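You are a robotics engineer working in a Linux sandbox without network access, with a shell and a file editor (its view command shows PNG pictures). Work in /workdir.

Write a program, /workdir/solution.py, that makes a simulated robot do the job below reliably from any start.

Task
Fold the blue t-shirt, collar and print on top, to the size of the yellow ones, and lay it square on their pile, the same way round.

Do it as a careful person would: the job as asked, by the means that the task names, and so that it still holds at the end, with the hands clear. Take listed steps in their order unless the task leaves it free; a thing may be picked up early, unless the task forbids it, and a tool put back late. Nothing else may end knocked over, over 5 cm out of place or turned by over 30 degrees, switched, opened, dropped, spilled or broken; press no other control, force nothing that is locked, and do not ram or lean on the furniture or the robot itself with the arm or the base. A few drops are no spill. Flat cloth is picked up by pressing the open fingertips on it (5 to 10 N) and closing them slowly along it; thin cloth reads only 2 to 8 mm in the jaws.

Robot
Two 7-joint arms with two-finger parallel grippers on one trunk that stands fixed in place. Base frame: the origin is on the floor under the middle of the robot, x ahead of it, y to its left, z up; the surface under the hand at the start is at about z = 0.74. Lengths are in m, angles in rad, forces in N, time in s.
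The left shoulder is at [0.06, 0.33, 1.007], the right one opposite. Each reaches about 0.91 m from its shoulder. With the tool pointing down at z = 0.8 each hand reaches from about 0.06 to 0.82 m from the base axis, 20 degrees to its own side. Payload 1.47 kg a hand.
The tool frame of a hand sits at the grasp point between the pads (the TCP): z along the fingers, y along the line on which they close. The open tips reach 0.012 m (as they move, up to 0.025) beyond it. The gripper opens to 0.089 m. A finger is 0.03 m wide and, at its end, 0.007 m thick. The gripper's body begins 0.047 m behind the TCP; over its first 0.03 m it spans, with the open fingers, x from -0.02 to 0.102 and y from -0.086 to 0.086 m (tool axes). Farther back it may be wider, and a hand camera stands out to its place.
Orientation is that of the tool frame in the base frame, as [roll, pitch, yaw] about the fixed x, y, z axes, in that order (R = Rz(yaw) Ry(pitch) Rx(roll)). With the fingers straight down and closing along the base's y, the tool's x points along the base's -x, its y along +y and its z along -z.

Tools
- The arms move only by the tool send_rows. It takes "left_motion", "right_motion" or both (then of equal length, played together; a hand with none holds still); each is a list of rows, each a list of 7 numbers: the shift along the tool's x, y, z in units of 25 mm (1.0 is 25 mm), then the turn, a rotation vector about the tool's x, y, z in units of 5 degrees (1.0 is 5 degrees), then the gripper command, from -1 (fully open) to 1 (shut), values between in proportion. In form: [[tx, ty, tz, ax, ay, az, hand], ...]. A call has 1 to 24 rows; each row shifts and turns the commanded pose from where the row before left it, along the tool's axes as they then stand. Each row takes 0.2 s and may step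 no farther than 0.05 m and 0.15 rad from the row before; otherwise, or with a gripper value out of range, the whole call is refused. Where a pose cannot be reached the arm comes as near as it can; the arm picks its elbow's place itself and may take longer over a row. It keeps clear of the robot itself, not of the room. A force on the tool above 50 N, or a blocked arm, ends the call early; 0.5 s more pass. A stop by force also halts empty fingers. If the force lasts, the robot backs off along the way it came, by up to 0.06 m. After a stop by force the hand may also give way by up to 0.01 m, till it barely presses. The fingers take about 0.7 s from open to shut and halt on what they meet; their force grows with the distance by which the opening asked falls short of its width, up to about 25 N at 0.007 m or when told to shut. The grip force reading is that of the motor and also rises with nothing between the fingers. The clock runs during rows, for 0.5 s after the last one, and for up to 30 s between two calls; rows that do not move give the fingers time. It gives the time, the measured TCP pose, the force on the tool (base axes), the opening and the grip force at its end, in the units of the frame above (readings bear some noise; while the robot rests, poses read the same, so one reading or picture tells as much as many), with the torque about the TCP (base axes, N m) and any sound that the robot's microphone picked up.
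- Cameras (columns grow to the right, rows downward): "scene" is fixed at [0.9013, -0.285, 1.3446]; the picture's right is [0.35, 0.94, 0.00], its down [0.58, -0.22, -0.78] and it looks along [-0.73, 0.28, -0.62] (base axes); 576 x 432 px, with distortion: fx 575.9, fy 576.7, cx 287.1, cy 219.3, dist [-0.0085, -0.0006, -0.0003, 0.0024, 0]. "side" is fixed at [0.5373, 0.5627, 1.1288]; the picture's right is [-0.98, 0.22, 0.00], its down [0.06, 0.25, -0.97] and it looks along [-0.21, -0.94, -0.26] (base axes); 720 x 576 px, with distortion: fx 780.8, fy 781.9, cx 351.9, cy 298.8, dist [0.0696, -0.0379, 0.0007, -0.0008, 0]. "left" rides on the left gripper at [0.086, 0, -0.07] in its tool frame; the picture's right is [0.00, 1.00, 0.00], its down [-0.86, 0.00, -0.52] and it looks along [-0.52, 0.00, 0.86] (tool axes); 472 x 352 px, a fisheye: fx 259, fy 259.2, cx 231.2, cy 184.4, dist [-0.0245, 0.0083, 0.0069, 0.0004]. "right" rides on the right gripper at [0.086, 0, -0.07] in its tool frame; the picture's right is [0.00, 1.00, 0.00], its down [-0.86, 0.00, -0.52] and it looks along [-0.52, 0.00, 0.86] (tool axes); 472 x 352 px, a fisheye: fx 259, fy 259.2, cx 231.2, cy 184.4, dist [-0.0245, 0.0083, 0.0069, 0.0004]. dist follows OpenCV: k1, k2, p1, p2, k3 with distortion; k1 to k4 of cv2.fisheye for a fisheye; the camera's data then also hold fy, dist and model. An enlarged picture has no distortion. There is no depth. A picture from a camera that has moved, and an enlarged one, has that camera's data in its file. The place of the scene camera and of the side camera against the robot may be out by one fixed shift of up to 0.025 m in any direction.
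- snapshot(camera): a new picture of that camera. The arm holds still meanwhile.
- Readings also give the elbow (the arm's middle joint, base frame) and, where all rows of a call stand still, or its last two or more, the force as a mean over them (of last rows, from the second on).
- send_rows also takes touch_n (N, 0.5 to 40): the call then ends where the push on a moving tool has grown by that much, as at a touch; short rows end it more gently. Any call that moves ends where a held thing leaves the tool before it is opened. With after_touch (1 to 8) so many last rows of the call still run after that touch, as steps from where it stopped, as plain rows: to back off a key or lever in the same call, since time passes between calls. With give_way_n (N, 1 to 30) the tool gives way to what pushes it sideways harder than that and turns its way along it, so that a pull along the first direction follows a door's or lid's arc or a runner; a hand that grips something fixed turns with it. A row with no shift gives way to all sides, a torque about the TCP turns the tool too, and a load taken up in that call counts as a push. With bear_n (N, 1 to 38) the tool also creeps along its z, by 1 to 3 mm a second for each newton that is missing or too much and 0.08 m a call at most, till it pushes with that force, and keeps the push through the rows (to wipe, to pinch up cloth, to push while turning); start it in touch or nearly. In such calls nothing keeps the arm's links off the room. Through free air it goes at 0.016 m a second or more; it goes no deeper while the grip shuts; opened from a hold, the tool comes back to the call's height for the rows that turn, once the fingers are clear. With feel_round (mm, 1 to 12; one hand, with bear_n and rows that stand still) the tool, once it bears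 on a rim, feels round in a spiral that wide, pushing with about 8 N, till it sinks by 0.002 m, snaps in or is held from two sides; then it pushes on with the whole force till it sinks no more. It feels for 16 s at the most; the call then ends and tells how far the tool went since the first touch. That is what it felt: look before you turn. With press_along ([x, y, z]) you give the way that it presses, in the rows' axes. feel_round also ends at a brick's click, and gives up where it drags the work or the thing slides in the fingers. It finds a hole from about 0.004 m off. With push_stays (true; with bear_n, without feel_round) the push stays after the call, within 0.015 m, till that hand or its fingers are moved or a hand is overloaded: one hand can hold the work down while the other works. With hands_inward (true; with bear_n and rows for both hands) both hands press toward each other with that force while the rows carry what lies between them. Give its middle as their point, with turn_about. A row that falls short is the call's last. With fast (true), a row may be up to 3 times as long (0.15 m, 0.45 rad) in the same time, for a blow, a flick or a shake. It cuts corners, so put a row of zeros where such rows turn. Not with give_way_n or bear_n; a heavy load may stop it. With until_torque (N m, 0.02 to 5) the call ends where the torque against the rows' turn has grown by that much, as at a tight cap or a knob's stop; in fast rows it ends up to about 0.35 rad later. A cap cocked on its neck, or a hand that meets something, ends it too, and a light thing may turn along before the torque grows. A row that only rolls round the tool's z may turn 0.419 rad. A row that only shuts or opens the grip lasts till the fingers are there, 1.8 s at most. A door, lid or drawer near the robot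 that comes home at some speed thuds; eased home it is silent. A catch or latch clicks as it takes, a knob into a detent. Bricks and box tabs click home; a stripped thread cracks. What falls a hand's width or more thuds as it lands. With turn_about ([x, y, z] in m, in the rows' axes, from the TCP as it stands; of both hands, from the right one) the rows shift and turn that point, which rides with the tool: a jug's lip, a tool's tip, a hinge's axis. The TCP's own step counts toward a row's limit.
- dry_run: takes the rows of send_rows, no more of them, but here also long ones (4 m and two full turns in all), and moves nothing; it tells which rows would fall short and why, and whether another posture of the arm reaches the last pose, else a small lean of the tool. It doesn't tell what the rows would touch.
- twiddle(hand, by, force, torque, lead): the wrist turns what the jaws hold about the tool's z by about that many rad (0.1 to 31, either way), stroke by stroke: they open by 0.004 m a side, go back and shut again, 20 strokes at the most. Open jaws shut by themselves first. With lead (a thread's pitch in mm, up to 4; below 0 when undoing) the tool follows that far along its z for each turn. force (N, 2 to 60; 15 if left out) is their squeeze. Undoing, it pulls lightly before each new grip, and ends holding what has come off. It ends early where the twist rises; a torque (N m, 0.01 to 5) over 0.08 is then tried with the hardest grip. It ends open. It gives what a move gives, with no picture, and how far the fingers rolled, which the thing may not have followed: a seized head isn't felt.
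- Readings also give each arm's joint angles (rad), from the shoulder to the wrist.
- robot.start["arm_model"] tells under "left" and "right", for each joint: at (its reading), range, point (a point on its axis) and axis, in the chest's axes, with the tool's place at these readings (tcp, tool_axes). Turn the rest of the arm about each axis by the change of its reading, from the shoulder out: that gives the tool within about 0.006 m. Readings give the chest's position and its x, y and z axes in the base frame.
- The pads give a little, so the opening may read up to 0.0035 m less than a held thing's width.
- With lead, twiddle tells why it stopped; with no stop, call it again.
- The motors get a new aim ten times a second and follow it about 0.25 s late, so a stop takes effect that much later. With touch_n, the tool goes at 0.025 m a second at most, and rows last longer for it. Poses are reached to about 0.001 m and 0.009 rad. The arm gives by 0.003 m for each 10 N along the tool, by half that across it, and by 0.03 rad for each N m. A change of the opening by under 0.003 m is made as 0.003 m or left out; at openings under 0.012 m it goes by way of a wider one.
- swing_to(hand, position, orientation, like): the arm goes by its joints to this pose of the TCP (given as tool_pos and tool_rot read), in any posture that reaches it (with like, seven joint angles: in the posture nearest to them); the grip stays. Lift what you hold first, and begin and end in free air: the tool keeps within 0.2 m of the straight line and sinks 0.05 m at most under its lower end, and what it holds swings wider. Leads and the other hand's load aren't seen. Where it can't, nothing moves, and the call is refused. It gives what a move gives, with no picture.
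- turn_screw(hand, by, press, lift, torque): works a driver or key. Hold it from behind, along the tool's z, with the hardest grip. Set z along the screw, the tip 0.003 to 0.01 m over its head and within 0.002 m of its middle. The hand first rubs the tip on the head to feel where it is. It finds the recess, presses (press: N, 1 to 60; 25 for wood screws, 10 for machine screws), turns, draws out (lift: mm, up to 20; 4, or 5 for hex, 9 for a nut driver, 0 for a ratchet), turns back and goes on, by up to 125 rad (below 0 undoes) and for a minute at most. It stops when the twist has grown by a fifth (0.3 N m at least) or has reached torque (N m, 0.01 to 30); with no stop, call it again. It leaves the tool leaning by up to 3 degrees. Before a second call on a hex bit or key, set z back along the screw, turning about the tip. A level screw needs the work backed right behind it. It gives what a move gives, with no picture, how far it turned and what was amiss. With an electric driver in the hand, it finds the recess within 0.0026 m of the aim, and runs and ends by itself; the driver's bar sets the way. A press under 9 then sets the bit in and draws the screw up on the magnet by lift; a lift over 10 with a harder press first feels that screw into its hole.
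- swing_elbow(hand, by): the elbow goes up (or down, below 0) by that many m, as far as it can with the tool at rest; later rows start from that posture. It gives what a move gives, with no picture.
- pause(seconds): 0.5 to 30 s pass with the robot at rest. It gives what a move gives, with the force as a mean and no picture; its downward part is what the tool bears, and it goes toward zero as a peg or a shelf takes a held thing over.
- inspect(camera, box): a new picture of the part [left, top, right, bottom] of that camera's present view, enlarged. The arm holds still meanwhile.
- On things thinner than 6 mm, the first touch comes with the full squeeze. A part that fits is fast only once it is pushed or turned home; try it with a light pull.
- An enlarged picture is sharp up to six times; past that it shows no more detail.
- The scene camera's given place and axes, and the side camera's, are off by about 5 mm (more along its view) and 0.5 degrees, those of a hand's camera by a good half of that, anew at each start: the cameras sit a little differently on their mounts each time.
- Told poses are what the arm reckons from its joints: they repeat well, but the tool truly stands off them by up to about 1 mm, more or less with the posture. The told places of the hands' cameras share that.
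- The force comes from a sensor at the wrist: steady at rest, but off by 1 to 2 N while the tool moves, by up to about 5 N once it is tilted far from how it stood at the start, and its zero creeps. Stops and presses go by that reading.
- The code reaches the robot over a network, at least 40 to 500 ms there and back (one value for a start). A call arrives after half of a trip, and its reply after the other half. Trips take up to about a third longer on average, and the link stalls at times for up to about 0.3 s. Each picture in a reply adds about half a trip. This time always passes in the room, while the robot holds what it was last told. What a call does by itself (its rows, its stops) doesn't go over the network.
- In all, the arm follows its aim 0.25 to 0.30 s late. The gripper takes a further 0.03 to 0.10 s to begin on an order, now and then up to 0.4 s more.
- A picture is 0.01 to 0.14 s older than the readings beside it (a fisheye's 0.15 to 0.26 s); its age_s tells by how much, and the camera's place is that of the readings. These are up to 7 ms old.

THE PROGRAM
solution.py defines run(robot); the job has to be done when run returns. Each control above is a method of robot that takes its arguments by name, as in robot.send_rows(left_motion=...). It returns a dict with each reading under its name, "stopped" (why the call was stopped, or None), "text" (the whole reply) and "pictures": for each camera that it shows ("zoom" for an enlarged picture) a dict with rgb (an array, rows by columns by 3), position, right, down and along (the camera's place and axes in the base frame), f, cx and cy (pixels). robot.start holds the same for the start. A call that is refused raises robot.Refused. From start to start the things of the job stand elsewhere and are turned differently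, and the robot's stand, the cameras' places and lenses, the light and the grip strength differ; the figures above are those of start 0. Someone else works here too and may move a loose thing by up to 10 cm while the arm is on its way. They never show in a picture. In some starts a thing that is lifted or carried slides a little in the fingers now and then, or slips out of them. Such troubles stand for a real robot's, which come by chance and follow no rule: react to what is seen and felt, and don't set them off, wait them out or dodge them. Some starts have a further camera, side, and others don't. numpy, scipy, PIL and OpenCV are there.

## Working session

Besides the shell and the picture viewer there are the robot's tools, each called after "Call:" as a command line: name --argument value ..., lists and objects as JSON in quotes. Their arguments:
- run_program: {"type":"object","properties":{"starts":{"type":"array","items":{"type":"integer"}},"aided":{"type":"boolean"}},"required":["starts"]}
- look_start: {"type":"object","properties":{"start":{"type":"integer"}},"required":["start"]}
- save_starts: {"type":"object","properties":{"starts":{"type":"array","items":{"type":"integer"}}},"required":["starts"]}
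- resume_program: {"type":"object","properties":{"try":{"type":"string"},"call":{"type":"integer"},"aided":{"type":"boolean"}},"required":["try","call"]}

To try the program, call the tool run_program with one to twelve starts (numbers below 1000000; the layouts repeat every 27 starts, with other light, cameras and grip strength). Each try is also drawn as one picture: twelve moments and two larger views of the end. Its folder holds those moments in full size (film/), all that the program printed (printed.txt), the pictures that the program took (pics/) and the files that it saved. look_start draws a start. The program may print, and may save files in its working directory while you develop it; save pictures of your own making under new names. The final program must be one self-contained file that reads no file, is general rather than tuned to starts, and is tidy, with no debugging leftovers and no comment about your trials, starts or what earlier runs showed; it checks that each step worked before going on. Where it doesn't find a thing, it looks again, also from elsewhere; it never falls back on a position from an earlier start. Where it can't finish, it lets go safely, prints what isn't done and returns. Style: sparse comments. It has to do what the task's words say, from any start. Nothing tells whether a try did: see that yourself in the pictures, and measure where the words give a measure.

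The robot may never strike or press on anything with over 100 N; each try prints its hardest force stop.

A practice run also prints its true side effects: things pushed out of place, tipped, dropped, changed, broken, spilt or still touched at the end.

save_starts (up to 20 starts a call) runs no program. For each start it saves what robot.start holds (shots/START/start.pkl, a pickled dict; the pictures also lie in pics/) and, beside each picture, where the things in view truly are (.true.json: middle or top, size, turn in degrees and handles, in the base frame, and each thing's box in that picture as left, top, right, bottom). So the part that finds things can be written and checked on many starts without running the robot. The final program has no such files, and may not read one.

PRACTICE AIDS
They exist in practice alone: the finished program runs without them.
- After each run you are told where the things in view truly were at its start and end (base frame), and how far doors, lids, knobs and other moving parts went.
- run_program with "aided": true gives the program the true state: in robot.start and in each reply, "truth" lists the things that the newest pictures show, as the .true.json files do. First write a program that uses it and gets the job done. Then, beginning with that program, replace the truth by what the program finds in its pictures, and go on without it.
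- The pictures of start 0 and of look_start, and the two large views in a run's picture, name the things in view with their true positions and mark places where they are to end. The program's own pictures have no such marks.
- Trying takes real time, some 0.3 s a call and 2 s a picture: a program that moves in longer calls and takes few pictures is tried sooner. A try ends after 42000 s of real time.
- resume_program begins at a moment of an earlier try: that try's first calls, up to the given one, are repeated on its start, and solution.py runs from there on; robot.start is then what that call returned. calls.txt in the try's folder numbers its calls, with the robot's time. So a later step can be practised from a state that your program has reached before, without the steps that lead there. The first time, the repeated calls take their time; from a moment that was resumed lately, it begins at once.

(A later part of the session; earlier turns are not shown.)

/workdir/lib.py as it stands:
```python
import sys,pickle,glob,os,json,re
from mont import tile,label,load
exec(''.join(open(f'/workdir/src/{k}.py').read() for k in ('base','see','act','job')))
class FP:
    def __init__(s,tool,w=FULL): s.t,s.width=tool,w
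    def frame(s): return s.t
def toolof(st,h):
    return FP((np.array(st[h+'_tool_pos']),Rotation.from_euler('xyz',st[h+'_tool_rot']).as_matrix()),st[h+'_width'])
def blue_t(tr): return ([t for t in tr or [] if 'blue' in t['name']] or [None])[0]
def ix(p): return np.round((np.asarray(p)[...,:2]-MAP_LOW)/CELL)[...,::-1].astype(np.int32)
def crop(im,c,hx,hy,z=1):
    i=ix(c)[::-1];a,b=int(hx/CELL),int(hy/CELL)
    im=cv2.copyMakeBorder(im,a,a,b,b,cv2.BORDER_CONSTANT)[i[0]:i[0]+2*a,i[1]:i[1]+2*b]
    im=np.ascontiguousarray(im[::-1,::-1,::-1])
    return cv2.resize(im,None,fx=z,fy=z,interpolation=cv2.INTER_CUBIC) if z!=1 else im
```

```bash
cd /workdir && cat src/base.py src/act.py src/dev.py
```

```text
"""Folds the blue t-shirt and lays it on the pile of yellow ones."""
import cv2
import numpy as np
from scipy import ndimage
from scipy.spatial.transform import Rotation

HANDS = ('left', 'right')
OTHER = {'left': 'right', 'right': 'left'}
SIDE = {'left': 1, 'right': -1}
SHOULDER = {h: np.array([0.06, 0.33 * SIDE[h], 1.007]) for h in HANDS}
HOME = {h: np.array([0.3, 0.47 * SIDE[h], 1.15]) for h in HANDS}
TIP = 0.025          # shut fingertips beyond the TCP
FULL = 0.089         # widest opening
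WRIST_REACH = 0.638  # shoulder to wrist, with a margin
TABLE_Z = 0.74
CELL = 0.002
MAP_LOW, MAP_SHAPE = np.array([0.1, -0.9]), (480, 900)

# The flat shirt, measured from the middle of its collar end: toward the hem, and to one side.
LENGTH, HEM = 0.435, 0.316
COLLAR = [(0.008, 0.0), (0.005, 0.025), (0.0, 0.048), (0.010, 0.062), (0.019, 0.078)]
FLANK = [(0.04, 0.127), (0.12, 0.24), (0.19, 0.2), (0.18, 0.16), (LENGTH, HEM / 2)]


class Trouble(Exception):
    """A step did not work."""


def unit(v):
    v = np.asarray(v, float)
    return v / (np.linalg.norm(v) + 1e-12)


def heading(angle):
    return np.array([np.cos(angle), np.sin(angle)])


def angle_of(v):
    return float(np.arctan2(v[1], v[0]))


def perp(v):
    return np.array([-v[1], v[0]])


def wrap(angle, period=2 * np.pi):
    return (angle + period / 2) % period - period / 2


def at(xy, height):
    return np.array([xy[0], xy[1], TABLE_Z + height])


def dist(p, q):
    return float(np.linalg.norm(np.asarray(p) - np.asarray(q)))


# ---------------------------------------------------------------- arms

def tool_axes(yaw, lean):
    """Fingers down and turned by yaw, then tipped so that they point toward the level vector lean (rad)."""
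    tipped = Rotation.from_rotvec([lean[1], -lean[0], 0.0]) * Rotation.from_rotvec([0.0, 0.0, yaw])
    return tipped.as_matrix() @ np.diag([-1.0, 1.0, -1.0])


def azimuth(hand, p):
    return angle_of(np.asarray(p)[:2] - SHOULDER[hand][:2])


def arm_length(hand, xy):
    return np.linalg.norm(np.asarray(xy) - SHOULDER[hand][:2], axis=-1)


def wrist_span(hand, tip, lean):
    tilt = np.linalg.norm(lean)
    z = np.array([*(unit(lean) * np.sin(tilt)), -np.cos(tilt)])
    back = tip - 0.272 * z - SHOULDER[hand]
    along = back @ z
    return float(np.hypot(along, np.linalg.norm(back - along * z) - 0.076))


def lean_to_reach(hand, tip, lean=(0.0, 0.0), way=None):
    """That lean, with the least added along way (away from the shoulder by default) that brings tip within reach."""
    out = heading(azimuth(hand, tip))
    way = out if way is None else way * np.sign(way @ out)
    best = None
    for more in np.arange(0.0, 1.3, 0.025):
        tried = np.asarray(lean, float) + more * way
        span = wrist_span(hand, tip, tried)
        if best is not None and span > best[0]:
            break
        best = span, tried
        if span <= WRIST_REACH:
            break
    return best[1]


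def yaw_range(hand, p):
    return sorted(azimuth(hand, p) + SIDE[hand] * np.array([0.3, 5.85]))


class Pose:
    """Where the fingertips are, how the hand is turned and how wide it is open; None keeps or derives a value."""

    def __init__(self, tip=None, yaw=None, lean=None, width=None):
        self.tip, self.yaw, self.lean, self.width = tip, yaw, lean, width

    def after(self, hand, before):
        tip = before.tip if self.tip is None else np.asarray(self.tip, float)
        yaw = np.clip(before.yaw if self.yaw is None else self.yaw, *yaw_range(hand, tip))
        lean = self.lean
        if lean is None:
            lean = before.lean if self.tip is None else (0.0, 0.0)
        return Pose(tip, yaw, lean_to_reach(hand, tip, lean), before.width if self.width is None else self.width)

    def toward(self, other, t):
        return Pose(*(a + t * (b - a) for a, b in zip(vars(self).values(), vars(other).values())))

    def apart(self, other):
        return dist(self.tip, other.tip) + 0.05 * (abs(self.yaw - other.yaw) + dist(self.lean, other.lean))

    def frame(self):
        axes = tool_axes(self.yaw, self.lean)
        return self.tip - TIP * axes[:, 2], axes


def row_between(a, b):
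    (p, r), (q, s) = a.frame(), b.frame()
    turn = Rotation.from_matrix(r.T @ s).as_rotvec()
    grip = np.clip(1 - 2 * b.width / FULL, -1, 1)
    return [float(v) for v in (*(r.T @ (q - p) / 0.025), *(turn / np.radians(5)), grip)]


def body_of(hand, pose):
    """Balls (centres, radii) that cover the hand and its arm."""
    _, axes = pose.frame()
    y = pose.width / 2
    pairs = [(y, -0.012, 0.014), (y + 0.008, -0.04, 0.022), (y + 0.018, -0.075, 0.026),
             (0.02, -0.115, 0.042), (0.05, -0.19, 0.02)]
    balls = np.array([(0, s * b[0], *b[1:]) for b in pairs for s in (-1, 1)]
                     + [(0.086, 0, -0.098, 0.028), (0.05, 0, -0.125, 0.02), (-0.04, 0, -0.14, 0.028),
                        (0, 0, -0.165, 0.055), (0, 0, -0.22, 0.06), (0, 0, -0.272, 0.06)])
    centres = pose.tip + balls[:, :3] @ axes.T
    shoulder, z = SHOULDER[hand], axes[:, 2]
    back = shoulder - centres[-1]
    wrist = centres[-1] + 0.076 * unit(back - (back @ z) * z)
    span, way = min(dist(wrist, shoulder), 0.648), unit(wrist - shoulder)
    along = (span ** 2 + 0.298 ** 2 - 0.351 ** 2) / (2 * span)
    elbow = shoulder + along * way + np.sqrt(max(0.298 ** 2 - along ** 2, 0)) * unit([0, 0, 1] - way[2] * way)
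    return np.vstack([centres, np.linspace(wrist, elbow, 5)]), np.r_[balls[:, 3], np.linspace(0.065, 0.11, 5)]


def gap_between(poses):
    (a, ra), (b, rb) = (body_of(h, poses[h]) for h in HANDS)
    return float((np.linalg.norm(a[:, None] - b, axis=-1) - ra[:, None] - rb).min())


def plan(now, ways, step=0.048, turn=0.14):
    """The poses of both hands, row by row, through their equally long ways, and the row that ends each leg."""
    path, ends = [now], []
    for goals in zip(*ways.values()):
        last = path[-1]
        goals = {h: g.after(h, last[h]) for h, g in zip(ways, goals)}
        count = 1
        for h, g in goals.items():
            tipping, turning = dist(g.lean, last[h].lean), abs(g.yaw - last[h].yaw)
            count = max(count, (dist(g.tip, last[h].tip) + TIP * tipping) / step,
                        (np.hypot(turning, tipping) + 0.3 * min(turning, tipping)) / turn)
        count = int(np.ceil(count))
        path += [{h: p.toward(goals.get(h, p), k / count) for h, p in last.items()} for k in range(1, count + 1)]
        ends.append(len(path) - 1)
    return path, ends


def keeps_clear(path, margin=0.0):
    return min(map(gap_between, path[1:])) > min(margin, gap_between(path[0]) - 0.003)


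def can_take(hand, pose):
    centres, radii = body_of(hand, pose)
    over_table = (centres[4:, 2] - radii[4:]).min() > TABLE_Z + 0.005
    return over_table and wrist_span(hand, pose.tip, pose.lean) < WRIST_REACH + 0.005


def feasible(ways, margin=0.01):
    """Whether the hands can go on along these ways from their first poses."""
    parked = {h: Pose(HOME[h] + [0, 0.25 * SIDE[h], 0], SIDE[h] * np.pi, np.zeros(2), 0.0) for h in HANDS}
    path = plan(parked, {h: way[:1] for h, way in ways.items()})[0][-1:]
    path = plan(path[0], ways)[0]
    return all(gap_between(poses) > margin and all(can_take(h, poses[h]) for h in ways) for poses in path)


class Arms:
    def __init__(self, robot):
        self.robot = robot
        self.last = robot.start
        self.asked = {h: self.opening(h) if self.opening(h) > 0.025 else 0.0 for h in HANDS}

    def call(self, name, **args):
        try:
            reply = getattr(self.robot, name)(**args)
        except self.robot.Refused as refusal:
            raise Trouble(f'{name} was refused: {refusal}')
        if 'left_tool_pos' in reply:
            self.last = reply
        return reply

    def opening(self, hand):
        return self.last[hand + '_width']

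    def holds(self, hand):
        return self.asked[hand] < 0.001 and self.opening(hand) > 0.0012

    def pose(self, hand):
        axes = Rotation.from_euler('xyz', self.last[hand + '_tool_rot']).as_matrix()
        z = axes[:, 2]
        tip = np.array(self.last[hand + '_tool_pos']) + TIP * z
        lean = unit(z[:2]) * np.arccos(np.clip(-z[2], -1, 1))
        rest = Rotation.from_rotvec([-lean[1], lean[0], 0.0]).as_matrix() @ axes
        near = azimuth(hand, tip) + SIDE[hand] * (np.pi + self.last[hand + '_joint angles'][6])
        return Pose(tip, near + wrap(angle_of(-rest[:, 0]) - near), lean, self.asked[hand])

    def poses(self):
        return {h: self.pose(h) for h in HANDS}

    def send(self, rows, **options):
        reply = self.call('send_rows', **{h + '_motion': r for h, r in rows.items()}, **options)
        for h, r in rows.items():
            self.asked[h] = (1 - r[-1][6]) * FULL / 2
        return reply.get('stopped')

    def jaws(self, hands, widths, **options):
        return self.send({h: [[0.0] * 6 + [float(1 - 2 * w / FULL)] for w in widths] for h in hands}, **options)

    def move(self, ways, step=0.048, turn=0.14, **options):
        """ways: for each hand an equally long list of poses. Where a row falls short, it goes on from there."""
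        for _ in range(4):
            path, ends = plan(self.poses(), ways, step, turn)
            if not keeps_clear(path):
                raise Trouble('the arms would meet')
            for first in range(0, len(path) - 1, 24):
                part = path[first:first + 25]
                stopped = self.send({h: [row_between(a[h], b[h]) for a, b in zip(part, part[1:])] for h in ways}, **options)
                if stopped and 'touch_n' in options and 'left the tool' not in stopped:
                    return
                if stopped:
                    raise Trouble(stopped)
                now = self.poses()
                misses = [max(now[h].apart(poses[h]) for h in ways) for poses in part]
                if misses[-1] > 0.02:
                    break
            else:
                return
            passed = min(np.searchsorted(ends, first + np.argmin(misses) + 1, 'right'), len(ends) - 1)
            ways = {h: [path[k][h] for k in ends[passed:]] for h in ways}
        raise Trouble('a hand did not get to its place')

    def straighten(self, hand):
        """Swings an elbow that has drifted sideways back over the arm, where the joints have most room."""
        pose = self.pose(hand)
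        out = azimuth(hand, pose.tip)
        like = [-SIDE[hand] * out, 0.0, 0.0, 1.7, 0.0, 1.6, SIDE[hand] * (pose.yaw - out) - np.pi]
        if abs(self.last[hand + '_joint angles'][0] - like[0]) > 0.5:
            self.call('swing_to', hand=hand, position=self.last[hand + '_tool_pos'],
                      orientation=self.last[hand + '_tool_rot'], like=[float(q) for q in like])


# ---------------------------------------------------------------- handling cloth

def yaw_for(hand, xy, closing, camera_side):
    """The yaw that closes the jaws along that direction, with the camera as near to that side as the wrist allows."""
    low, high = yaw_range(hand, xy)
    yaws = [angle_of(closing) + (k + 0.5) * np.pi for k in range(-4, 4)]
    return max((y for y in yaws if low + 0.15 < y < high - 0.15), key=lambda y: -heading(y) @ camera_side)


def nearer_hand(*points):
    return min(HANDS, key=lambda h: arm_length(h, points).max())


def travel(arms, goals):
    """Brings the empty hands to poses in free air, and a hand without a goal out of the way."""
    now, ends = arms.poses(), {}
    for h in HANDS:
        aside = SIDE[h] * goals[OTHER[h]].tip[1] + 0.55 if OTHER[h] in goals else 0.0
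        ends[h] = goals.get(h, Pose([HOME[h][0], SIDE[h] * np.clip(aside, 0.47, 0.72), HOME[h][2]]))
    close = dist(now['left'].tip, now['right'].tip) < 0.35
    up = {h: Pose([p.tip[0], p.tip[1] + 0.06 * SIDE[h] * close, max(p.tip[2], TABLE_Z + 0.16)]) for h, p in now.items()}
    ways = {h: [up[h], ends[h]] for h in HANDS}
    if not keeps_clear(plan(now, ways)[0], 0.03):
        ways = {h: [up[h], Pose(HOME[h] + [0, 0.15 * SIDE[h], 0]), Pose(None, ends[h].yaw), ends[h]] for h in HANDS}
    arms.move(ways)


def lowest(pose):
    """How far the lowest corner of the fingers lies under the point between their tips."""
    axes = tool_axes(pose.yaw, pose.lean)
    return abs(axes[2, 0]) * 0.015 + abs(axes[2, 1]) * (pose.width / 2 + 0.006)


def level_grip(hand, grip):
    """The grip with the lean that it needs for reach, if possible such that both fingertips still touch."""
    sideways = heading(grip.yaw)
    way = sideways if abs(sideways @ heading(azimuth(hand, grip.tip))) > 0.8 else None
    lean = lean_to_reach(hand, at(grip.tip, 0.02), (0, 0) if grip.lean is None else grip.lean, way)
    return Pose(at(grip.tip, 0.02), grip.yaw, lean, grip.width)


def check_hold(arms, hands):
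    if not all(map(arms.holds, hands)):
        raise Trouble('the shirt slipped out of the fingers')


def stretch(arms, widest, force):
    """Draws the hands apart until the cloth is taut; gives their distance with it just so."""
    tips = {h: arms.pose(h).tip for h in HANDS}
    middle, line = (tips['left'] + tips['right']) / 2, unit(tips['left'] - tips['right'])
    arms.move({h: [Pose(middle + SIDE[h] * line * widest / 2)] for h in HANDS}, step=0.008, touch_n=force)
    check_hold(arms, HANDS)
    return dist(arms.pose('left').tip, arms.pose('right').tip) - 0.006


def release(arms, hands, width=0.035, sweep=(0.0, 0.0)):
    """Opens the jaws, brushes on along sweep so that the pinched end falls flat, and rises."""
    sweep, ways = np.array([*sweep, 0.0]), {}
    steps = ((0, 0.002, 0.6 * width), (0, 0.004, width), (0.5, 0.005, width), (1, 0.008, width), (1.5, 0.12, width))
    for h in hands:
        p = arms.pose(h)
        ways[h] = [Pose(p.tip + k * sweep + [0, 0, z], None, p.lean, w) for k, z, w in steps]
    arms.move(ways)


def arc(start, end, rise, last, count=6):
    """Points (level place, height) of a half ellipse that turns a flap over."""
    turns = np.arange(1, count + 1) / count * np.pi
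    return [(start + (end - start) * (1 - np.cos(t)) / 2, 0.004 + rise * np.sin(t) + last * t / np.pi) for t in turns]


def level_pair(frame, stations, yaws=None):
    """Ways for both hands through stations (along the frame, height, distance between the hands)."""
    return {h: [Pose(at(frame.place([u, SIDE[h] * span / 2]), z), yaws and yaws[h]) for u, z, span in stations] for h in HANDS}


def carried(grips, start, stations):
    """Ways that keep the grips fixed in a frame that goes from start through stations (place, height, angle)."""
    ways = {h: [] for h in grips}
    for xy, z, angle, *toe in stations:
        frame, turn = Frame(xy, angle), angle - start.angle
        for h, g in grips.items():
            lean = Frame((0, 0), turn).place(g.lean) - sum(toe) * SIDE[h] * frame.v * (len(grips) - 1)
            ways[h].append(Pose(at(frame.place(start.local(g.tip)), z), g.yaw + turn, lean, 0.0))
    return ways


def drawn_in(ways, most):
    """The ways with the hands shifted alike, by no more than most, wherever one of them would be out of reach."""
    for poses in zip(*ways.values()):
        for h, p in zip(ways, poses):
            short = wrist_span(h, p.tip, lean_to_reach(h, p.tip, p.lean)) - WRIST_REACH
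            shift = np.clip(short, 0, most) * np.array([*heading(azimuth(h, p.tip)), 0.0])
            for q in poses:
                q.tip = q.tip - shift
    return ways


import time, pickle, traceback, sys
_T = [time.time()]
_LOG = open('log.txt', 'w')
def say(*a):
    print(*a, file=_LOG, flush=True)
def shirt_of(r):
    t = [t for t in r.get('truth') or [] if 'blue' in t['name']]
    return t[0] if t else None
def step_name():
    f, names = sys._getframe(1), []
    while f:
        if f.f_code.co_name in STEPS: names.append(f.f_code.co_name)
        f = f.f_back
    return names[0] if names else '-'
STEPS = ('survey', 'measure_pile', 'lay_by_ends', 'lay_by_hem', 'fold_sides', 'fold_in_half', 'stack', 'do', 'let_go', 'spread', 'settle', 'hang_out', 'turn_hem', 'finish')
class Logged:
    def __init__(self, robot):
        self.r, self.start, self.n = robot, robot.start, 0
        self.Refused = robot.Refused
        self.reply = None
    def __getattr__(self, name):
        def f(**kw):
            r = self.reply = getattr(self.r, name)(**kw)
            self.n += 1
            _T.append(time.time())
            g = lambda k, p='%.3f': ' '.join(p % v for v in np.atleast_1d(r[k]))
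            if 'left_tool_pos' in r:
                extra = [l[:230] for l in r['text'].split('\n') if not l.startswith(('clock', 'left_', 'right_', 'chest', 'left joints', 'right joints'))]
                n = max([len(v) for k, v in kw.items() if k.endswith('_motion')] + [0])
                side = lambda h: '%s w%.4f F%.0f q%s' % (g(h + '_tool_pos'), r[h + '_width'], np.linalg.norm(r[h + '_contact_force']), ','.join('%.1f' % r[h + '_joint angles'][k] for k in (0, 1, 6)))
                say('%3d %s %s[%d] t=%.1f real=%.0f L %s | R %s %s' % (self.n, step_name(), name[:5], n, r['clock'], _T[-1] - _T[-2], side('left'), side('right'), extra or ''))
            return r
        return f
class DevJob(Job):
    count = 0
    def keep(self, kind, sight, **more):
        self.count += 1
        d = dict(cam=sight.cam, tool=sight.pose.frame(), width=sight.pose.width, height=sight.height, truth=self.arms.robot.reply.get('truth'), call=self.arms.robot.n, **more)
        pickle.dump(d, open('p%02d_%s_%s.pkl' % (self.count, step_name(), kind), 'wb'))
    def picture(self, hand, height):
        s = Job.picture(self, hand, height)
        if sys._getframe(1).f_code.co_name != 'look' or step_name() == 'survey':
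            self.keep(hand, s)
        return s
    def find(self, colour, *a, **k):
        sight, mask = Job.find(self, colour, *a, **k)
        hand = min(HANDS, key=lambda h: dist(self.arms.pose(h).tip, sight.pose.tip))
        uv = project(sight.cam, np.c_[places(mask), np.full(mask.sum(), TABLE_Z + sight.height)])[0]
        box = [*np.maximum(uv.min(0) - 14, 0), *np.minimum(uv.max(0) + 14, [471, 351])]
        zoom = self.arms.call('inspect', camera=hand, box=[int(k) for k in box])['pictures']['zoom'] if colour == 'blue' else None
        self.keep(colour, sight, zoom=zoom)
        say('FOUND', colour, self.count, self.where[colour].round(3), shirt_of(self.arms.robot.reply) if colour == 'blue' else '')
        return sight, mask
    def measure_pile(self, *a):
        Job.measure_pile(self, *a)
        say('PILE', self.pile.origin.round(3), '%.1f' % np.degrees(self.pile.angle), self.pile.size.round(3), 'height %.4f' % self.pile_height)
    def room_for(self, *a):
        r = Job.room_for(self, *a)
        say('ROOM', r.origin.round(3), '%.0f' % np.degrees(r.angle))
        return r
    def pinch(self, grips, *a, **k):
        ok = Job.pinch(self, grips, *a, **k)
        say('PINCH', step_name(), ok, {h[0]: (g.tip.round(3).tolist(), round(float(np.degrees(g.yaw))), level_grip(h, g).lean.round(2).tolist(), self.arms.opening(h)) for h, g in grips.items()}, 'gap %.3f' % gap_between(self.arms.poses()))
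        return ok
PILES = [(.468,.174,-16),(.61,.265,10),(.508,.323,-14),(.552,.112,2),(.558,.152,2),(.476,.31,2),(.428,.229,-24),(.61,.046,-16),(.496,.293,18),(.639,.275,-17),(.558,.194,-19),(.371,.033,1),(.453,.194,-21),(.509,.165,2),(.494,.244,16),(.423,-.033,11),(.568,.178,10),(.518,.192,21),(.527,.181,-14),(.36,.548,9),(.632,.395,-10),(.56,.383,-11),(.548,.327,4),(.496,.275,26),(.467,.254,2),(.625,.233,-23),(.644,.185,-28)]
def run(robot):
    V.update(VAR.get(tuple(round(float(x), 4) for x in robot.start['pictures']['scene']['position']), {}))
    say('VAR', V)
    job = DevJob(Logged(robot))
    try:
        job.do()
    except Exception:
        say(traceback.format_exc()); print(traceback.format_exc()[-150:])
    for cam in ('scene', 'side'):
        if cam in robot.start['pictures']:
            robot.snapshot(camera=cam)
```

```bash
cd /workdir && cat src/see.py
```

```text
# ---------------------------------------------------------------- pictures

def project(cam, points):
    """Pixels of a hand camera's fisheye picture, and which of the points it can show."""
    d = np.asarray(points, float) - cam['position']
    x, y, z = (d @ np.asarray(cam[k]) for k in ('right', 'down', 'along'))
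    r = np.hypot(x, y) + 1e-12
    t = np.minimum(np.arctan2(r, z), 1.3)
    scale = t * np.polyval([*cam['dist'][3::-1], 1.0], t * t) / r
    uv = np.stack([cam['cx'] + cam['f'] * x * scale, cam['cy'] + cam['fy'] * y * scale], -1)
    return uv.astype(np.float32), ((uv >= 1) & (uv < np.array(cam['rgb'].shape[1::-1]) - 2)).all(-1)


def hand_cover(cam, pose):
    """Pixels of a hand camera's picture that its own fingers and palm may hide."""
    position, axes = pose.frame()
    y = pose.width / 2
    cover = np.zeros(cam['rgb'].shape[:2], np.uint8)
    boxes = [((-0.03, 0.03), (-0.09, 0.09), (-0.069, -0.055))]
    for s in (-1, 1):
        boxes.append(((-0.02, 0.02), (s * (y - 0.004), s * (y + 0.018)), (-0.04, 0.030 - 0.15 * pose.width)))
        boxes.append(((-0.02, 0.02), (s * (y - 0.004), s * (y + 0.045)), (-0.06, -0.012)))
    for box in boxes:
        corners = np.stack(np.meshgrid(*box), -1).reshape(-1, 3) @ axes.T + position
        cv2.fillConvexPoly(cover, cv2.convexHull(project(cam, corners)[0].astype(np.int32)), 255)
    return cover


def places(mask):
    return MAP_LOW + CELL * np.argwhere(mask)


def sample(image, xy, order=1):
    index = np.moveaxis((np.asarray(xy) - MAP_LOW) / CELL, -1, 0)
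    return ndimage.map_coordinates(np.asarray(image, np.float32), index, order=order, mode='nearest')


def depth_in(mask):
    """How far each cell lies inside the mask's outline; below zero outside."""
    inner, outer = (cv2.distanceTransform(m.astype(np.uint8), cv2.DIST_L2, 5) for m in (mask, ~mask))
    return CELL * np.where(mask, inner - 0.5, 0.5 - outer).clip(-500, 500)


def biggest(mask):
    labels, count = ndimage.label(ndimage.binary_opening(mask))
    if not count:
        return labels > 0
    return ndimage.binary_fill_holes(labels == 1 + np.argmax(np.bincount(labels.ravel())[1:]))


def area(mask):
    return mask.sum() * CELL ** 2


def polygon(corners):
    index = np.round((corners - MAP_LOW)[:, ::-1] / CELL).astype(np.int32)
    return cv2.fillPoly(np.zeros(MAP_SHAPE, np.uint8), [index], 1) > 0


def hull_of(mask):
    hull = np.zeros(mask.shape, np.uint8)
    if mask.any():
        cv2.fillConvexPoly(hull, cv2.convexHull(cv2.findNonZero(mask.astype(np.uint8))), 1)
    return hull > 0


class Sight:
    """A hand camera's picture, laid out as a map of the level plane at some height over the table."""

    def __init__(self, cam, pose, height):
        self.cam, self.pose, self.height = cam, pose, height
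        cells = MAP_LOW + CELL * np.moveaxis(np.indices(MAP_SHAPE), 0, -1)
        uv, inside = project(cam, np.dstack([cells, np.full(MAP_SHAPE, TABLE_Z + height)]))
        self.seen = inside & (cv2.remap(hand_cover(cam, pose), uv, None, cv2.INTER_NEAREST) == 0)
        self.rgb = cv2.remap(cam['rgb'], uv, None, cv2.INTER_LINEAR).astype(np.float32)

    def on_level(self, height):
        return Sight(self.cam, self.pose, height)

    def shares(self, blur=1):
        rgb = cv2.blur(self.rgb, (blur, blur))
        return np.moveaxis(rgb / (rgb.sum(-1, keepdims=True) + 12), -1, 0)

    def blue(self):
        r, g, b = self.shares()
        return (b - r > 0.12) & (g > r) & self.seen

    def yellow(self):
        r, g, b = self.shares(2)
        warm = (r - b > 0.075) & (g > b) & self.seen
        strength = (g - b) / (g + 1e-3)
        return warm & (strength > np.percentile(strength[warm], 35) + 0.17) if warm.any() else warm

    def table(self):
        r, g, b = self.shares(5)
        warm = (r - b > 0.075) & (g > b) & self.seen
        if warm.any():
            warm &= r - b > 0.6 * np.median((r - b)[warm])
        return biggest(ndimage.binary_opening(warm | self.blue(), iterations=4))

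    def print_on(self, mask):
        """The white print on that piece of cloth."""
        inner = ndimage.binary_erosion(mask, iterations=3)
        if not inner.any():
            return inner
        colour = 1 - self.rgb.min(-1) / (self.rgb.max(-1) + 1)
        bright = self.rgb.sum(-1) > np.median(self.rgb[inner].sum(-1))
        return inner & bright & (colour < 0.6 * np.median(colour[inner]))

    def shows_whole(self, mask):
        return mask.any() and not (ndimage.binary_dilation(mask, iterations=3) & ~self.seen).any()


# ---------------------------------------------------------------- shapes

class Frame:
    """A place on the table with a direction u; v points to its left."""

    def __init__(self, origin, angle):
        self.origin, self.angle = np.asarray(origin, float), float(angle)
        self.u = heading(angle)
        self.v = perp(self.u)

    def place(self, points):
        return self.origin + np.asarray(points) @ [self.u, self.v]

    def local(self, points):
        return (np.asarray(points) - self.origin) @ np.transpose([self.u, self.v])


def line_through(corners, step=0.004):
    return np.vstack([np.linspace(p, q, max(2, int(dist(p, q) / step))) for p, q in zip(corners, corners[1:])])


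def both_sides(half):
    return [(u, -v) for u, v in half[::-1]] + list(half)


def extreme(points, way, band=0.005):
    reach = points @ way
    middle = points[reach > reach.max() - band].mean(0)
    return middle + (reach.max() - middle @ way) * way


def fit_outline(depth, outline, guess, shift, turn, weight=None):
    """The frame near guess that lays the outline best on the edge of a mask, and the mean miss."""
    best = np.array([*guess.origin, guess.angle])
    for scale in (1, 0.3, 0.1, 0.03):
        steps = np.linspace(-scale, scale, 11)
        tried = best + np.stack(np.meshgrid(steps * shift, steps * shift, steps[::2] * turn), -1).reshape(-1, 3)
        c, s = np.cos(tried[:, 2:]), np.sin(tried[:, 2:])
        points = tried[:, None, :2] + np.dstack([c * outline[:, 0] - s * outline[:, 1], s * outline[:, 0] + c * outline[:, 1]])
        miss = np.minimum(np.abs(sample(depth, points)), 0.006 + 0.3 * scale * shift)
        counts = np.ones(miss.shape) if weight is None else sample(weight, points, 0)
        cost = ((miss * counts).sum(1) + 0.05) / (counts.sum(1) + 5)
        best = tried[np.argmin(cost)]
    return Frame(best[:2], best[2]), float(cost.min())


class Parcel(Frame):
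    """A folded shirt: its middle, with u toward the collar, its size, and how well it fills that rectangle."""

    def __init__(self, sight, mask):
        points, self.print = places(mask), places(sight.print_on(mask))
        middle, _, angle = cv2.minAreaRect(points.astype(np.float32))
        upward = np.array(middle) - self.print.mean(0) if len(self.print) else heading(0.0)
        angle = angle_of(upward) + wrap(np.radians(angle) - angle_of(upward), np.pi / 2)
        super().__init__(middle, angle)
        self.points = points
        self.size = np.ptp(self.local(points), axis=0) + CELL
        self.fill = len(points) * CELL ** 2 / self.size.prod()
        self.face_up = len(self.print) * CELL ** 2 > 0.001

    def corners(self):
        return self.place(self.size / 2 * [[1, 1], [1, -1], [-1, -1], [-1, 1]])

    def is_like(self, other, slack, fill):
        if not self.face_up or self.fill < fill:
            return False
        return np.abs(self.size - other.size).max() < slack and abs(self.local(self.print.mean(0))[1]) < slack

    def lies_on(self, other, slack):
        local = other.local(self.points)
        edges = np.array([local.max(0), -local.min(0)]) + CELL / 2 - other.size / 2
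        return np.abs(edges).max() < slack and abs(wrap(self.angle - other.angle)) < 0.13

    def follow(self, sight, mask):
        """Moves this parcel to where a partly hidden view shows it; tells whether it lay elsewhere."""
        known = ndimage.binary_erosion(sight.seen & ~sight.blue(), iterations=7)
        outline = line_through([*self.local(self.corners()), self.size / 2], 0.008) * 0.98
        depth = depth_in(hull_of(mask))
        near, wide = (fit_outline(depth, outline, self, *search, known) for search in ((0.01, 0.05), (0.11, 0.3)))
        if wide[1] > min(0.7 * near[1], 0.0045) or dist(wide[0].origin, self.origin) < 0.015:
            return False
        Frame.__init__(self, wide[0].origin, self.angle + wrap(wide[0].angle - self.angle))
        return True


def corners_of(mask, rounding):
    return cv2.approxPolyDP(cv2.convexHull(places(mask).astype(np.float32)), rounding, True)[:, 0].astype(float)


def pick_ends(mask, turn):
    """Two ends to lay the shirt out by, left one first: in turn the farthest apart, the widest across, a hem's."""
    corners = corners_of(mask, 0.025 if turn % 3 == 2 else 0.0005)
    pairs = [(p, q) for p in corners for q in corners]
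    if turn % 3 == 0:
        pair = max(pairs, key=lambda ends: dist(*ends))
    elif turn % 3 == 1:
        pair = max(pairs, key=lambda ends: ends[0][1] - ends[1][1])
    else:
        depth = depth_in(mask)
        pair = min(zip(corners, np.roll(corners, 1, 0)),
                   key=lambda ends: abs(dist(*ends) - HEM) - 3 * sample(depth, np.linspace(*ends)).min())
    return sorted(pair, key=lambda p: -p[1])


def find_collar(mask, axis):
    """The frame of a spread or side-folded shirt: the middle of its collar end, with u toward the hem."""
    points = places(mask)
    top = Frame(extreme(points, -heading(axis), 0.02), axis)
    top, miss = fit_outline(depth_in(mask), line_through(both_sides(COLLAR), 0.002), top, 0.03, 0.25)
    for _ in range(2):
        shirt = Frame(top.origin, axis)
        u, v = shirt.local(points).T
        low, high = np.percentile(v[u > u.max() - 0.05], [0.5, 99.5])
        middle = (low + high) / 2
        if 0.66 * HEM < high - low < 0.88 * HEM:  # just one corner is turned in
            middle = high - HEM / 2 if middle > 0 else low + HEM / 2
        axis += np.arctan2(middle, u.max() - 0.025)
    return Frame(top.origin, axis), miss


def find_hem(mask):
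    """The frame in the middle of a hem that lies free with both its corners, with u toward the collar; or None."""
    depth, corners = depth_in(mask), corners_of(mask, 0.008)
    outline = line_through(both_sides([(0.0, HEM / 2 - 0.003), (0.12, HEM / 2)]))
    fits = []
    for p in corners:
        for q in corners:
            guess = Frame((p + q) / 2, angle_of(p - q) - np.pi / 2)
            if abs(dist(p, q) - HEM) < 0.04 and sample(depth, guess.place([[0.05, 0]]))[0] > 0:
                fits.append(fit_outline(depth, outline, guess, 0.015, 0.1))
    frame, miss = min(fits, key=lambda fit: fit[1], default=(None, 1.0))
    return frame if miss < 0.0055 else None


def next_flap(local, line):
    """Where to take hold of the next part of a shirt that lies beyond a fold line; hem corners come first."""
    hem = local[:, 0].max()
    for low, high in ((hem - 0.045, hem - 0.015), (0.0, 0.25)):
        for side in (-1, 1):
            point = extreme(local[(local[:, 0] > low) & (local[:, 0] < high)], np.array([0.0, side]))
            if side * point[1] > line + 0.05:
                return point
    return None


def height_of_print(views):
    """How high the print on a pile lies, from two sights of it with their masks."""
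    spots, drifts = [], []
    for sight, mask in views:
        blot, eye = biggest(sight.print_on(mask)), np.asarray(sight.cam['position'])
        if not blot.any():
            raise Trouble('the print on the pile was not found')
        spots.append(places(blot).mean(0))
        drifts.append((eye[:2] - spots[-1]) / (eye[2] - TABLE_Z - sight.height))
    closing = drifts[1] - drifts[0]
    return views[0][0].height + float((spots[0] - spots[1]) @ closing / (closing @ closing))


def has_moved(mask, sight, xy):
    """Whether the cloth round xy no longer lies as in the mask."""
    spots = xy + np.stack(np.meshgrid(*[np.arange(-0.03, 0.031, 0.003)] * 2), -1).reshape(-1, 2)
    spots = spots[sample(sight.seen, spots, 0) > 0]
    was, now = sample(mask, spots, 0) > 0, sample(sight.blue(), spots, 0) > 0
    return (was & ~now).sum() > 0.7 * was.sum() + 5 or (now & ~was).sum() > 0.8 * (~was).sum() + 5
```

```bash
cd /workdir && cat pv.py ms.py && python ms.py 012; grep -h -E "FINAL|Trouble" runs/012_start*/log.txt
```

```text
# pv.py RUN starts pattern which hx hy cols [out]: ortho mosaics of saved finds (zoom pictures)
from lib import *
def proj_any(cam,P):
    if cam.get('model')=='fisheye' or (len(cam.get('dist',[]))==4): return project(cam,P)
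    d=P-cam['position'];x,y,z=(d@np.asarray(cam[k]) for k in ('right','down','along'))
    uv=np.stack([cam['cx']+cam['f']*x/z,cam['cy']+cam.get('fy',cam['f'])*y/z],-1).astype(np.float32)
    return uv,((uv>=0)&(uv<np.array(cam['rgb'].shape[1::-1])-1)).all(-1)
def ortho(d,F,hx,hy,h=None,res=0.001):
    u,v=np.meshgrid(np.arange(hx,-hx,-res),np.arange(hy,-hy,-res),indexing='ij')
    P=np.dstack([F.place(np.dstack([u,v])),np.full(u.shape,TABLE_Z+(d['height'] if h is None else h))])
    uv,ok=proj_any(d['cam'],P);im=cv2.remap(d['cam']['rgb'],uv,None,cv2.INTER_CUBIC)
    if d.get('zoom'):
        uv,ok=proj_any(d['zoom'],P);im[ok]=cv2.remap(d['zoom']['rgb'],uv,None,cv2.INTER_LINEAR)[ok]
    return np.ascontiguousarray(im[:,:,::-1])
def rd(f): return pickle.load(open(f,'rb'))
def sight_of(d,h=None): return Sight(d['cam'],FP(d['tool'],d['width']),d['height'] if h is None else h)
def files(run,s,pat): return sorted(glob.glob(f'/workdir/runs/{run}_start{s}/p[0-9]*_{pat}.pkl'))
def starts_of(run,arg): return sorted(int(p.split('start')[1]) for p in glob.glob(f'/workdir/runs/{run}_start*')) if arg=='all' else list(map(int,arg.split(',')))
if __name__=='__main__':
    run,st,pat,which,hx,hy,cols=sys.argv[1:8];res=float(sys.argv[8]) if len(sys.argv)>8 else 0.001;ims=[]
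    for s in starts_of(run,st):
        fs=files(run,s,pat)
        if which!='all': fs=[fs[int(k)] for k in which.split(',') if -len(fs)<=int(k)<len(fs)]
        for f in fs:
            d=rd(f);m=biggest(sight_of(d).blue());p=places(m)
            if not len(p): continue
            ims.append(label(ortho(d,Frame((p.min(0)+p.max(0))/2,0),float(hx),float(hy),res=res),'%d %s'%(s,os.path.basename(f)[:3])))
    cv2.imwrite('v/a.png',tile(ims,int(cols)))
# ms.py RUN [starts]: width profiles of strip, parcel and final state (final in the true pile's frame)
from pv import *
def true_pile(s):
    tr=json.load(open(f'/workdir/shots/{s%27}/pics/000_left.true.json'))['things']
    for f in glob.glob(f'/workdir/shots/{s%27}/pics/*.true.json'): tr+=json.load(open(f))['things']
    t=max([t for t in tr if 'yellow' in t['name']],key=lambda t:t['centre'][2])
    return Frame(t['centre'][:2],np.radians(t['yaw']+90))
def prof(L,us):
    o=[]
    for u in us:
        p=L[abs(L[:,0]-u)<0.006,1]
        o.append('%4d/%-4d'%(1000*p.max()+1,1000*p.min()-1) if len(p) else '   -     ')
    return ' '.join(o)
def wid(L,us):
    return ' '.join('%3d'%(1000*np.ptp(L[abs(L[:,0]-u)<0.006,1])+2) if (abs(L[:,0]-u)<0.006).any() else '  -' for u in us)
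if __name__=='__main__':
  run=sys.argv[1]
  for s in starts_of(run,sys.argv[2] if len(sys.argv)>2 else 'all'):
    out='%6d(%2d)'%(s,s%27)
    f=files(run,s,'fold_sides_blue')
    if f:
        S=sight_of(rd(f[-1]),0.008);m=biggest(S.blue());F,miss=find_collar(m,0.1);L=F.local(places(m))
        out+=' strip '+wid(L,[0.035,0.1,0.16,0.22,0.3,0.41])
    f=files(run,s,'stack_blue')
    if f:
        S=sight_of(rd(f[0]),0.016);P=Parcel(S,biggest(S.blue()));L=P.local(P.points)
        out+=' | parcel %3dx%3d f%.2f '%(*(1000*P.size),P.fill)+wid(L,[0.07,0,-0.09])
    f=files(run,s,'do_blue')
    if f:
        S=sight_of(rd(f[-1]),0.05);P=Parcel(S,biggest(S.blue()));T=true_pile(s);L=T.local(P.points)
        out+=' | final %3dx%3d f%.2f a%3d '%(*(1000*P.size),P.fill,np.degrees(wrap(P.angle-T.angle)))+wid(P.local(P.points),[0.07,0,-0.09])
        out+=' out far%3d near%3d left%3d right%3d'%tuple(1000*np.array([L[:,0].max()-.1135,-L[:,0].min()-.1135,L[:,1].max()-.0935,-L[:,1].min()-.0935]))
    print(out)
    42(15) strip 141 160 149 148 144 131 | parcel 210x186 f0.87 172 185 165 | final 222x195 f0.85 a  1 180 193 164 out far  9 near-15 left 13 right -4
    44(17) strip 138 157 142 142 140 116 | parcel 217x163 f0.89 149 153 153 | final 215x180 f0.90 a  0 175 177 159 out far -2 near-10 left  2 right-11
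    46(19) strip 151 161 159 156 152 140
    47(20) strip 136 164 138 136 132 116 | parcel 223x154 f0.90 138 146 148 | final 226x182 f0.86 a  0 181 174 147 out far  2 near -5 left -4 right -1
    48(21) strip 128 155 146 151 155 156 | parcel 225x183 f0.88 163 183 165 | final 225x195 f0.86 a  6 186 192 170 out far  1 near -8 left 22 right -9
    50(23) strip 135 156 161 166 165 153 | parcel 219x192 f0.88 163 189 181 | final 220x201 f0.87 a -3 177 195 179 out far  5 near -9 left  9 right  2
    54( 0) strip 150 166 174 177 181 160 | parcel 236x208 f0.84 180 202 203 | final 227x231 f0.85 a  4 195 230 203 out far  0 near  0 left 27 right 15
    61( 7) strip 146 160 166 171 171 149 | parcel 236x192 f0.88 161 187 191 | final 226x205 f0.90 a  1 199 205 189 out far  3 near -4 left 16 right  2
    63( 9) strip 156 154 148 140 134 116 | parcel 216x164 f0.92 162 162 156 | final 213x183 f0.87 a  0 183 175 155 out far -7 near -7 left  4 right -9
    66(12) strip 149 154 153 149 144 121 | parcel 225x167 f0.91 161 166 166 | final 220x194 f0.86 a  6 188 183 159 out far  0 near -5 left  7 right  0
    73(19) strip 132 149 147 152 153 149 | parcel 226x189 f0.83 164 189 169 | final 225x201 f0.85 a  6 179 200 167 out far  3 near -5 left 15 right -1
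    74(20) strip 139 152 155 161 161 143 | parcel 231x191 f0.86 170 190 177 | final 227x209 f0.87 a  7 178 208 182 out far  7 near -4 left 30 right -2
FINAL [0.218 0.191] [0.229 0.189] True True
FINAL [0.214 0.18 ] [0.23  0.189] True True
    raise Trouble('the shirt slipped out of the fingers')
<run_path>.Trouble: the shirt slipped out of the fingers
FINAL [0.226 0.183] [0.23 0.19] True True
FINAL [0.225 0.191] [0.229 0.192] True False
FINAL [0.219 0.2  ] [0.228 0.189] True True
FINAL [0.224 0.229] [0.23  0.189] False False
FINAL [0.226 0.204] [0.23  0.191] True True
FINAL [0.21  0.182] [0.225 0.189] True True
FINAL [0.221 0.195] [0.227 0.188] True True
FINAL [0.223 0.2  ] [0.232 0.191] True True
FINAL [0.224 0.207] [0.229 0.19 ] True True
```

```bash
cd /workdir && python pv.py 012 all do_blue -1 0.17 0.17 4 0.0008 && cp v/a.png v/fin.png && python pv.py 012 all stack_blue 0 0.17 0.17 4 0.0008 && cp v/a.png v/par.png && python pv.py 012 all fold_sides_blue -1 0.26 0.14 6 0.001 && cp v/a.png v/strip.png
```

```text
(no output)
```

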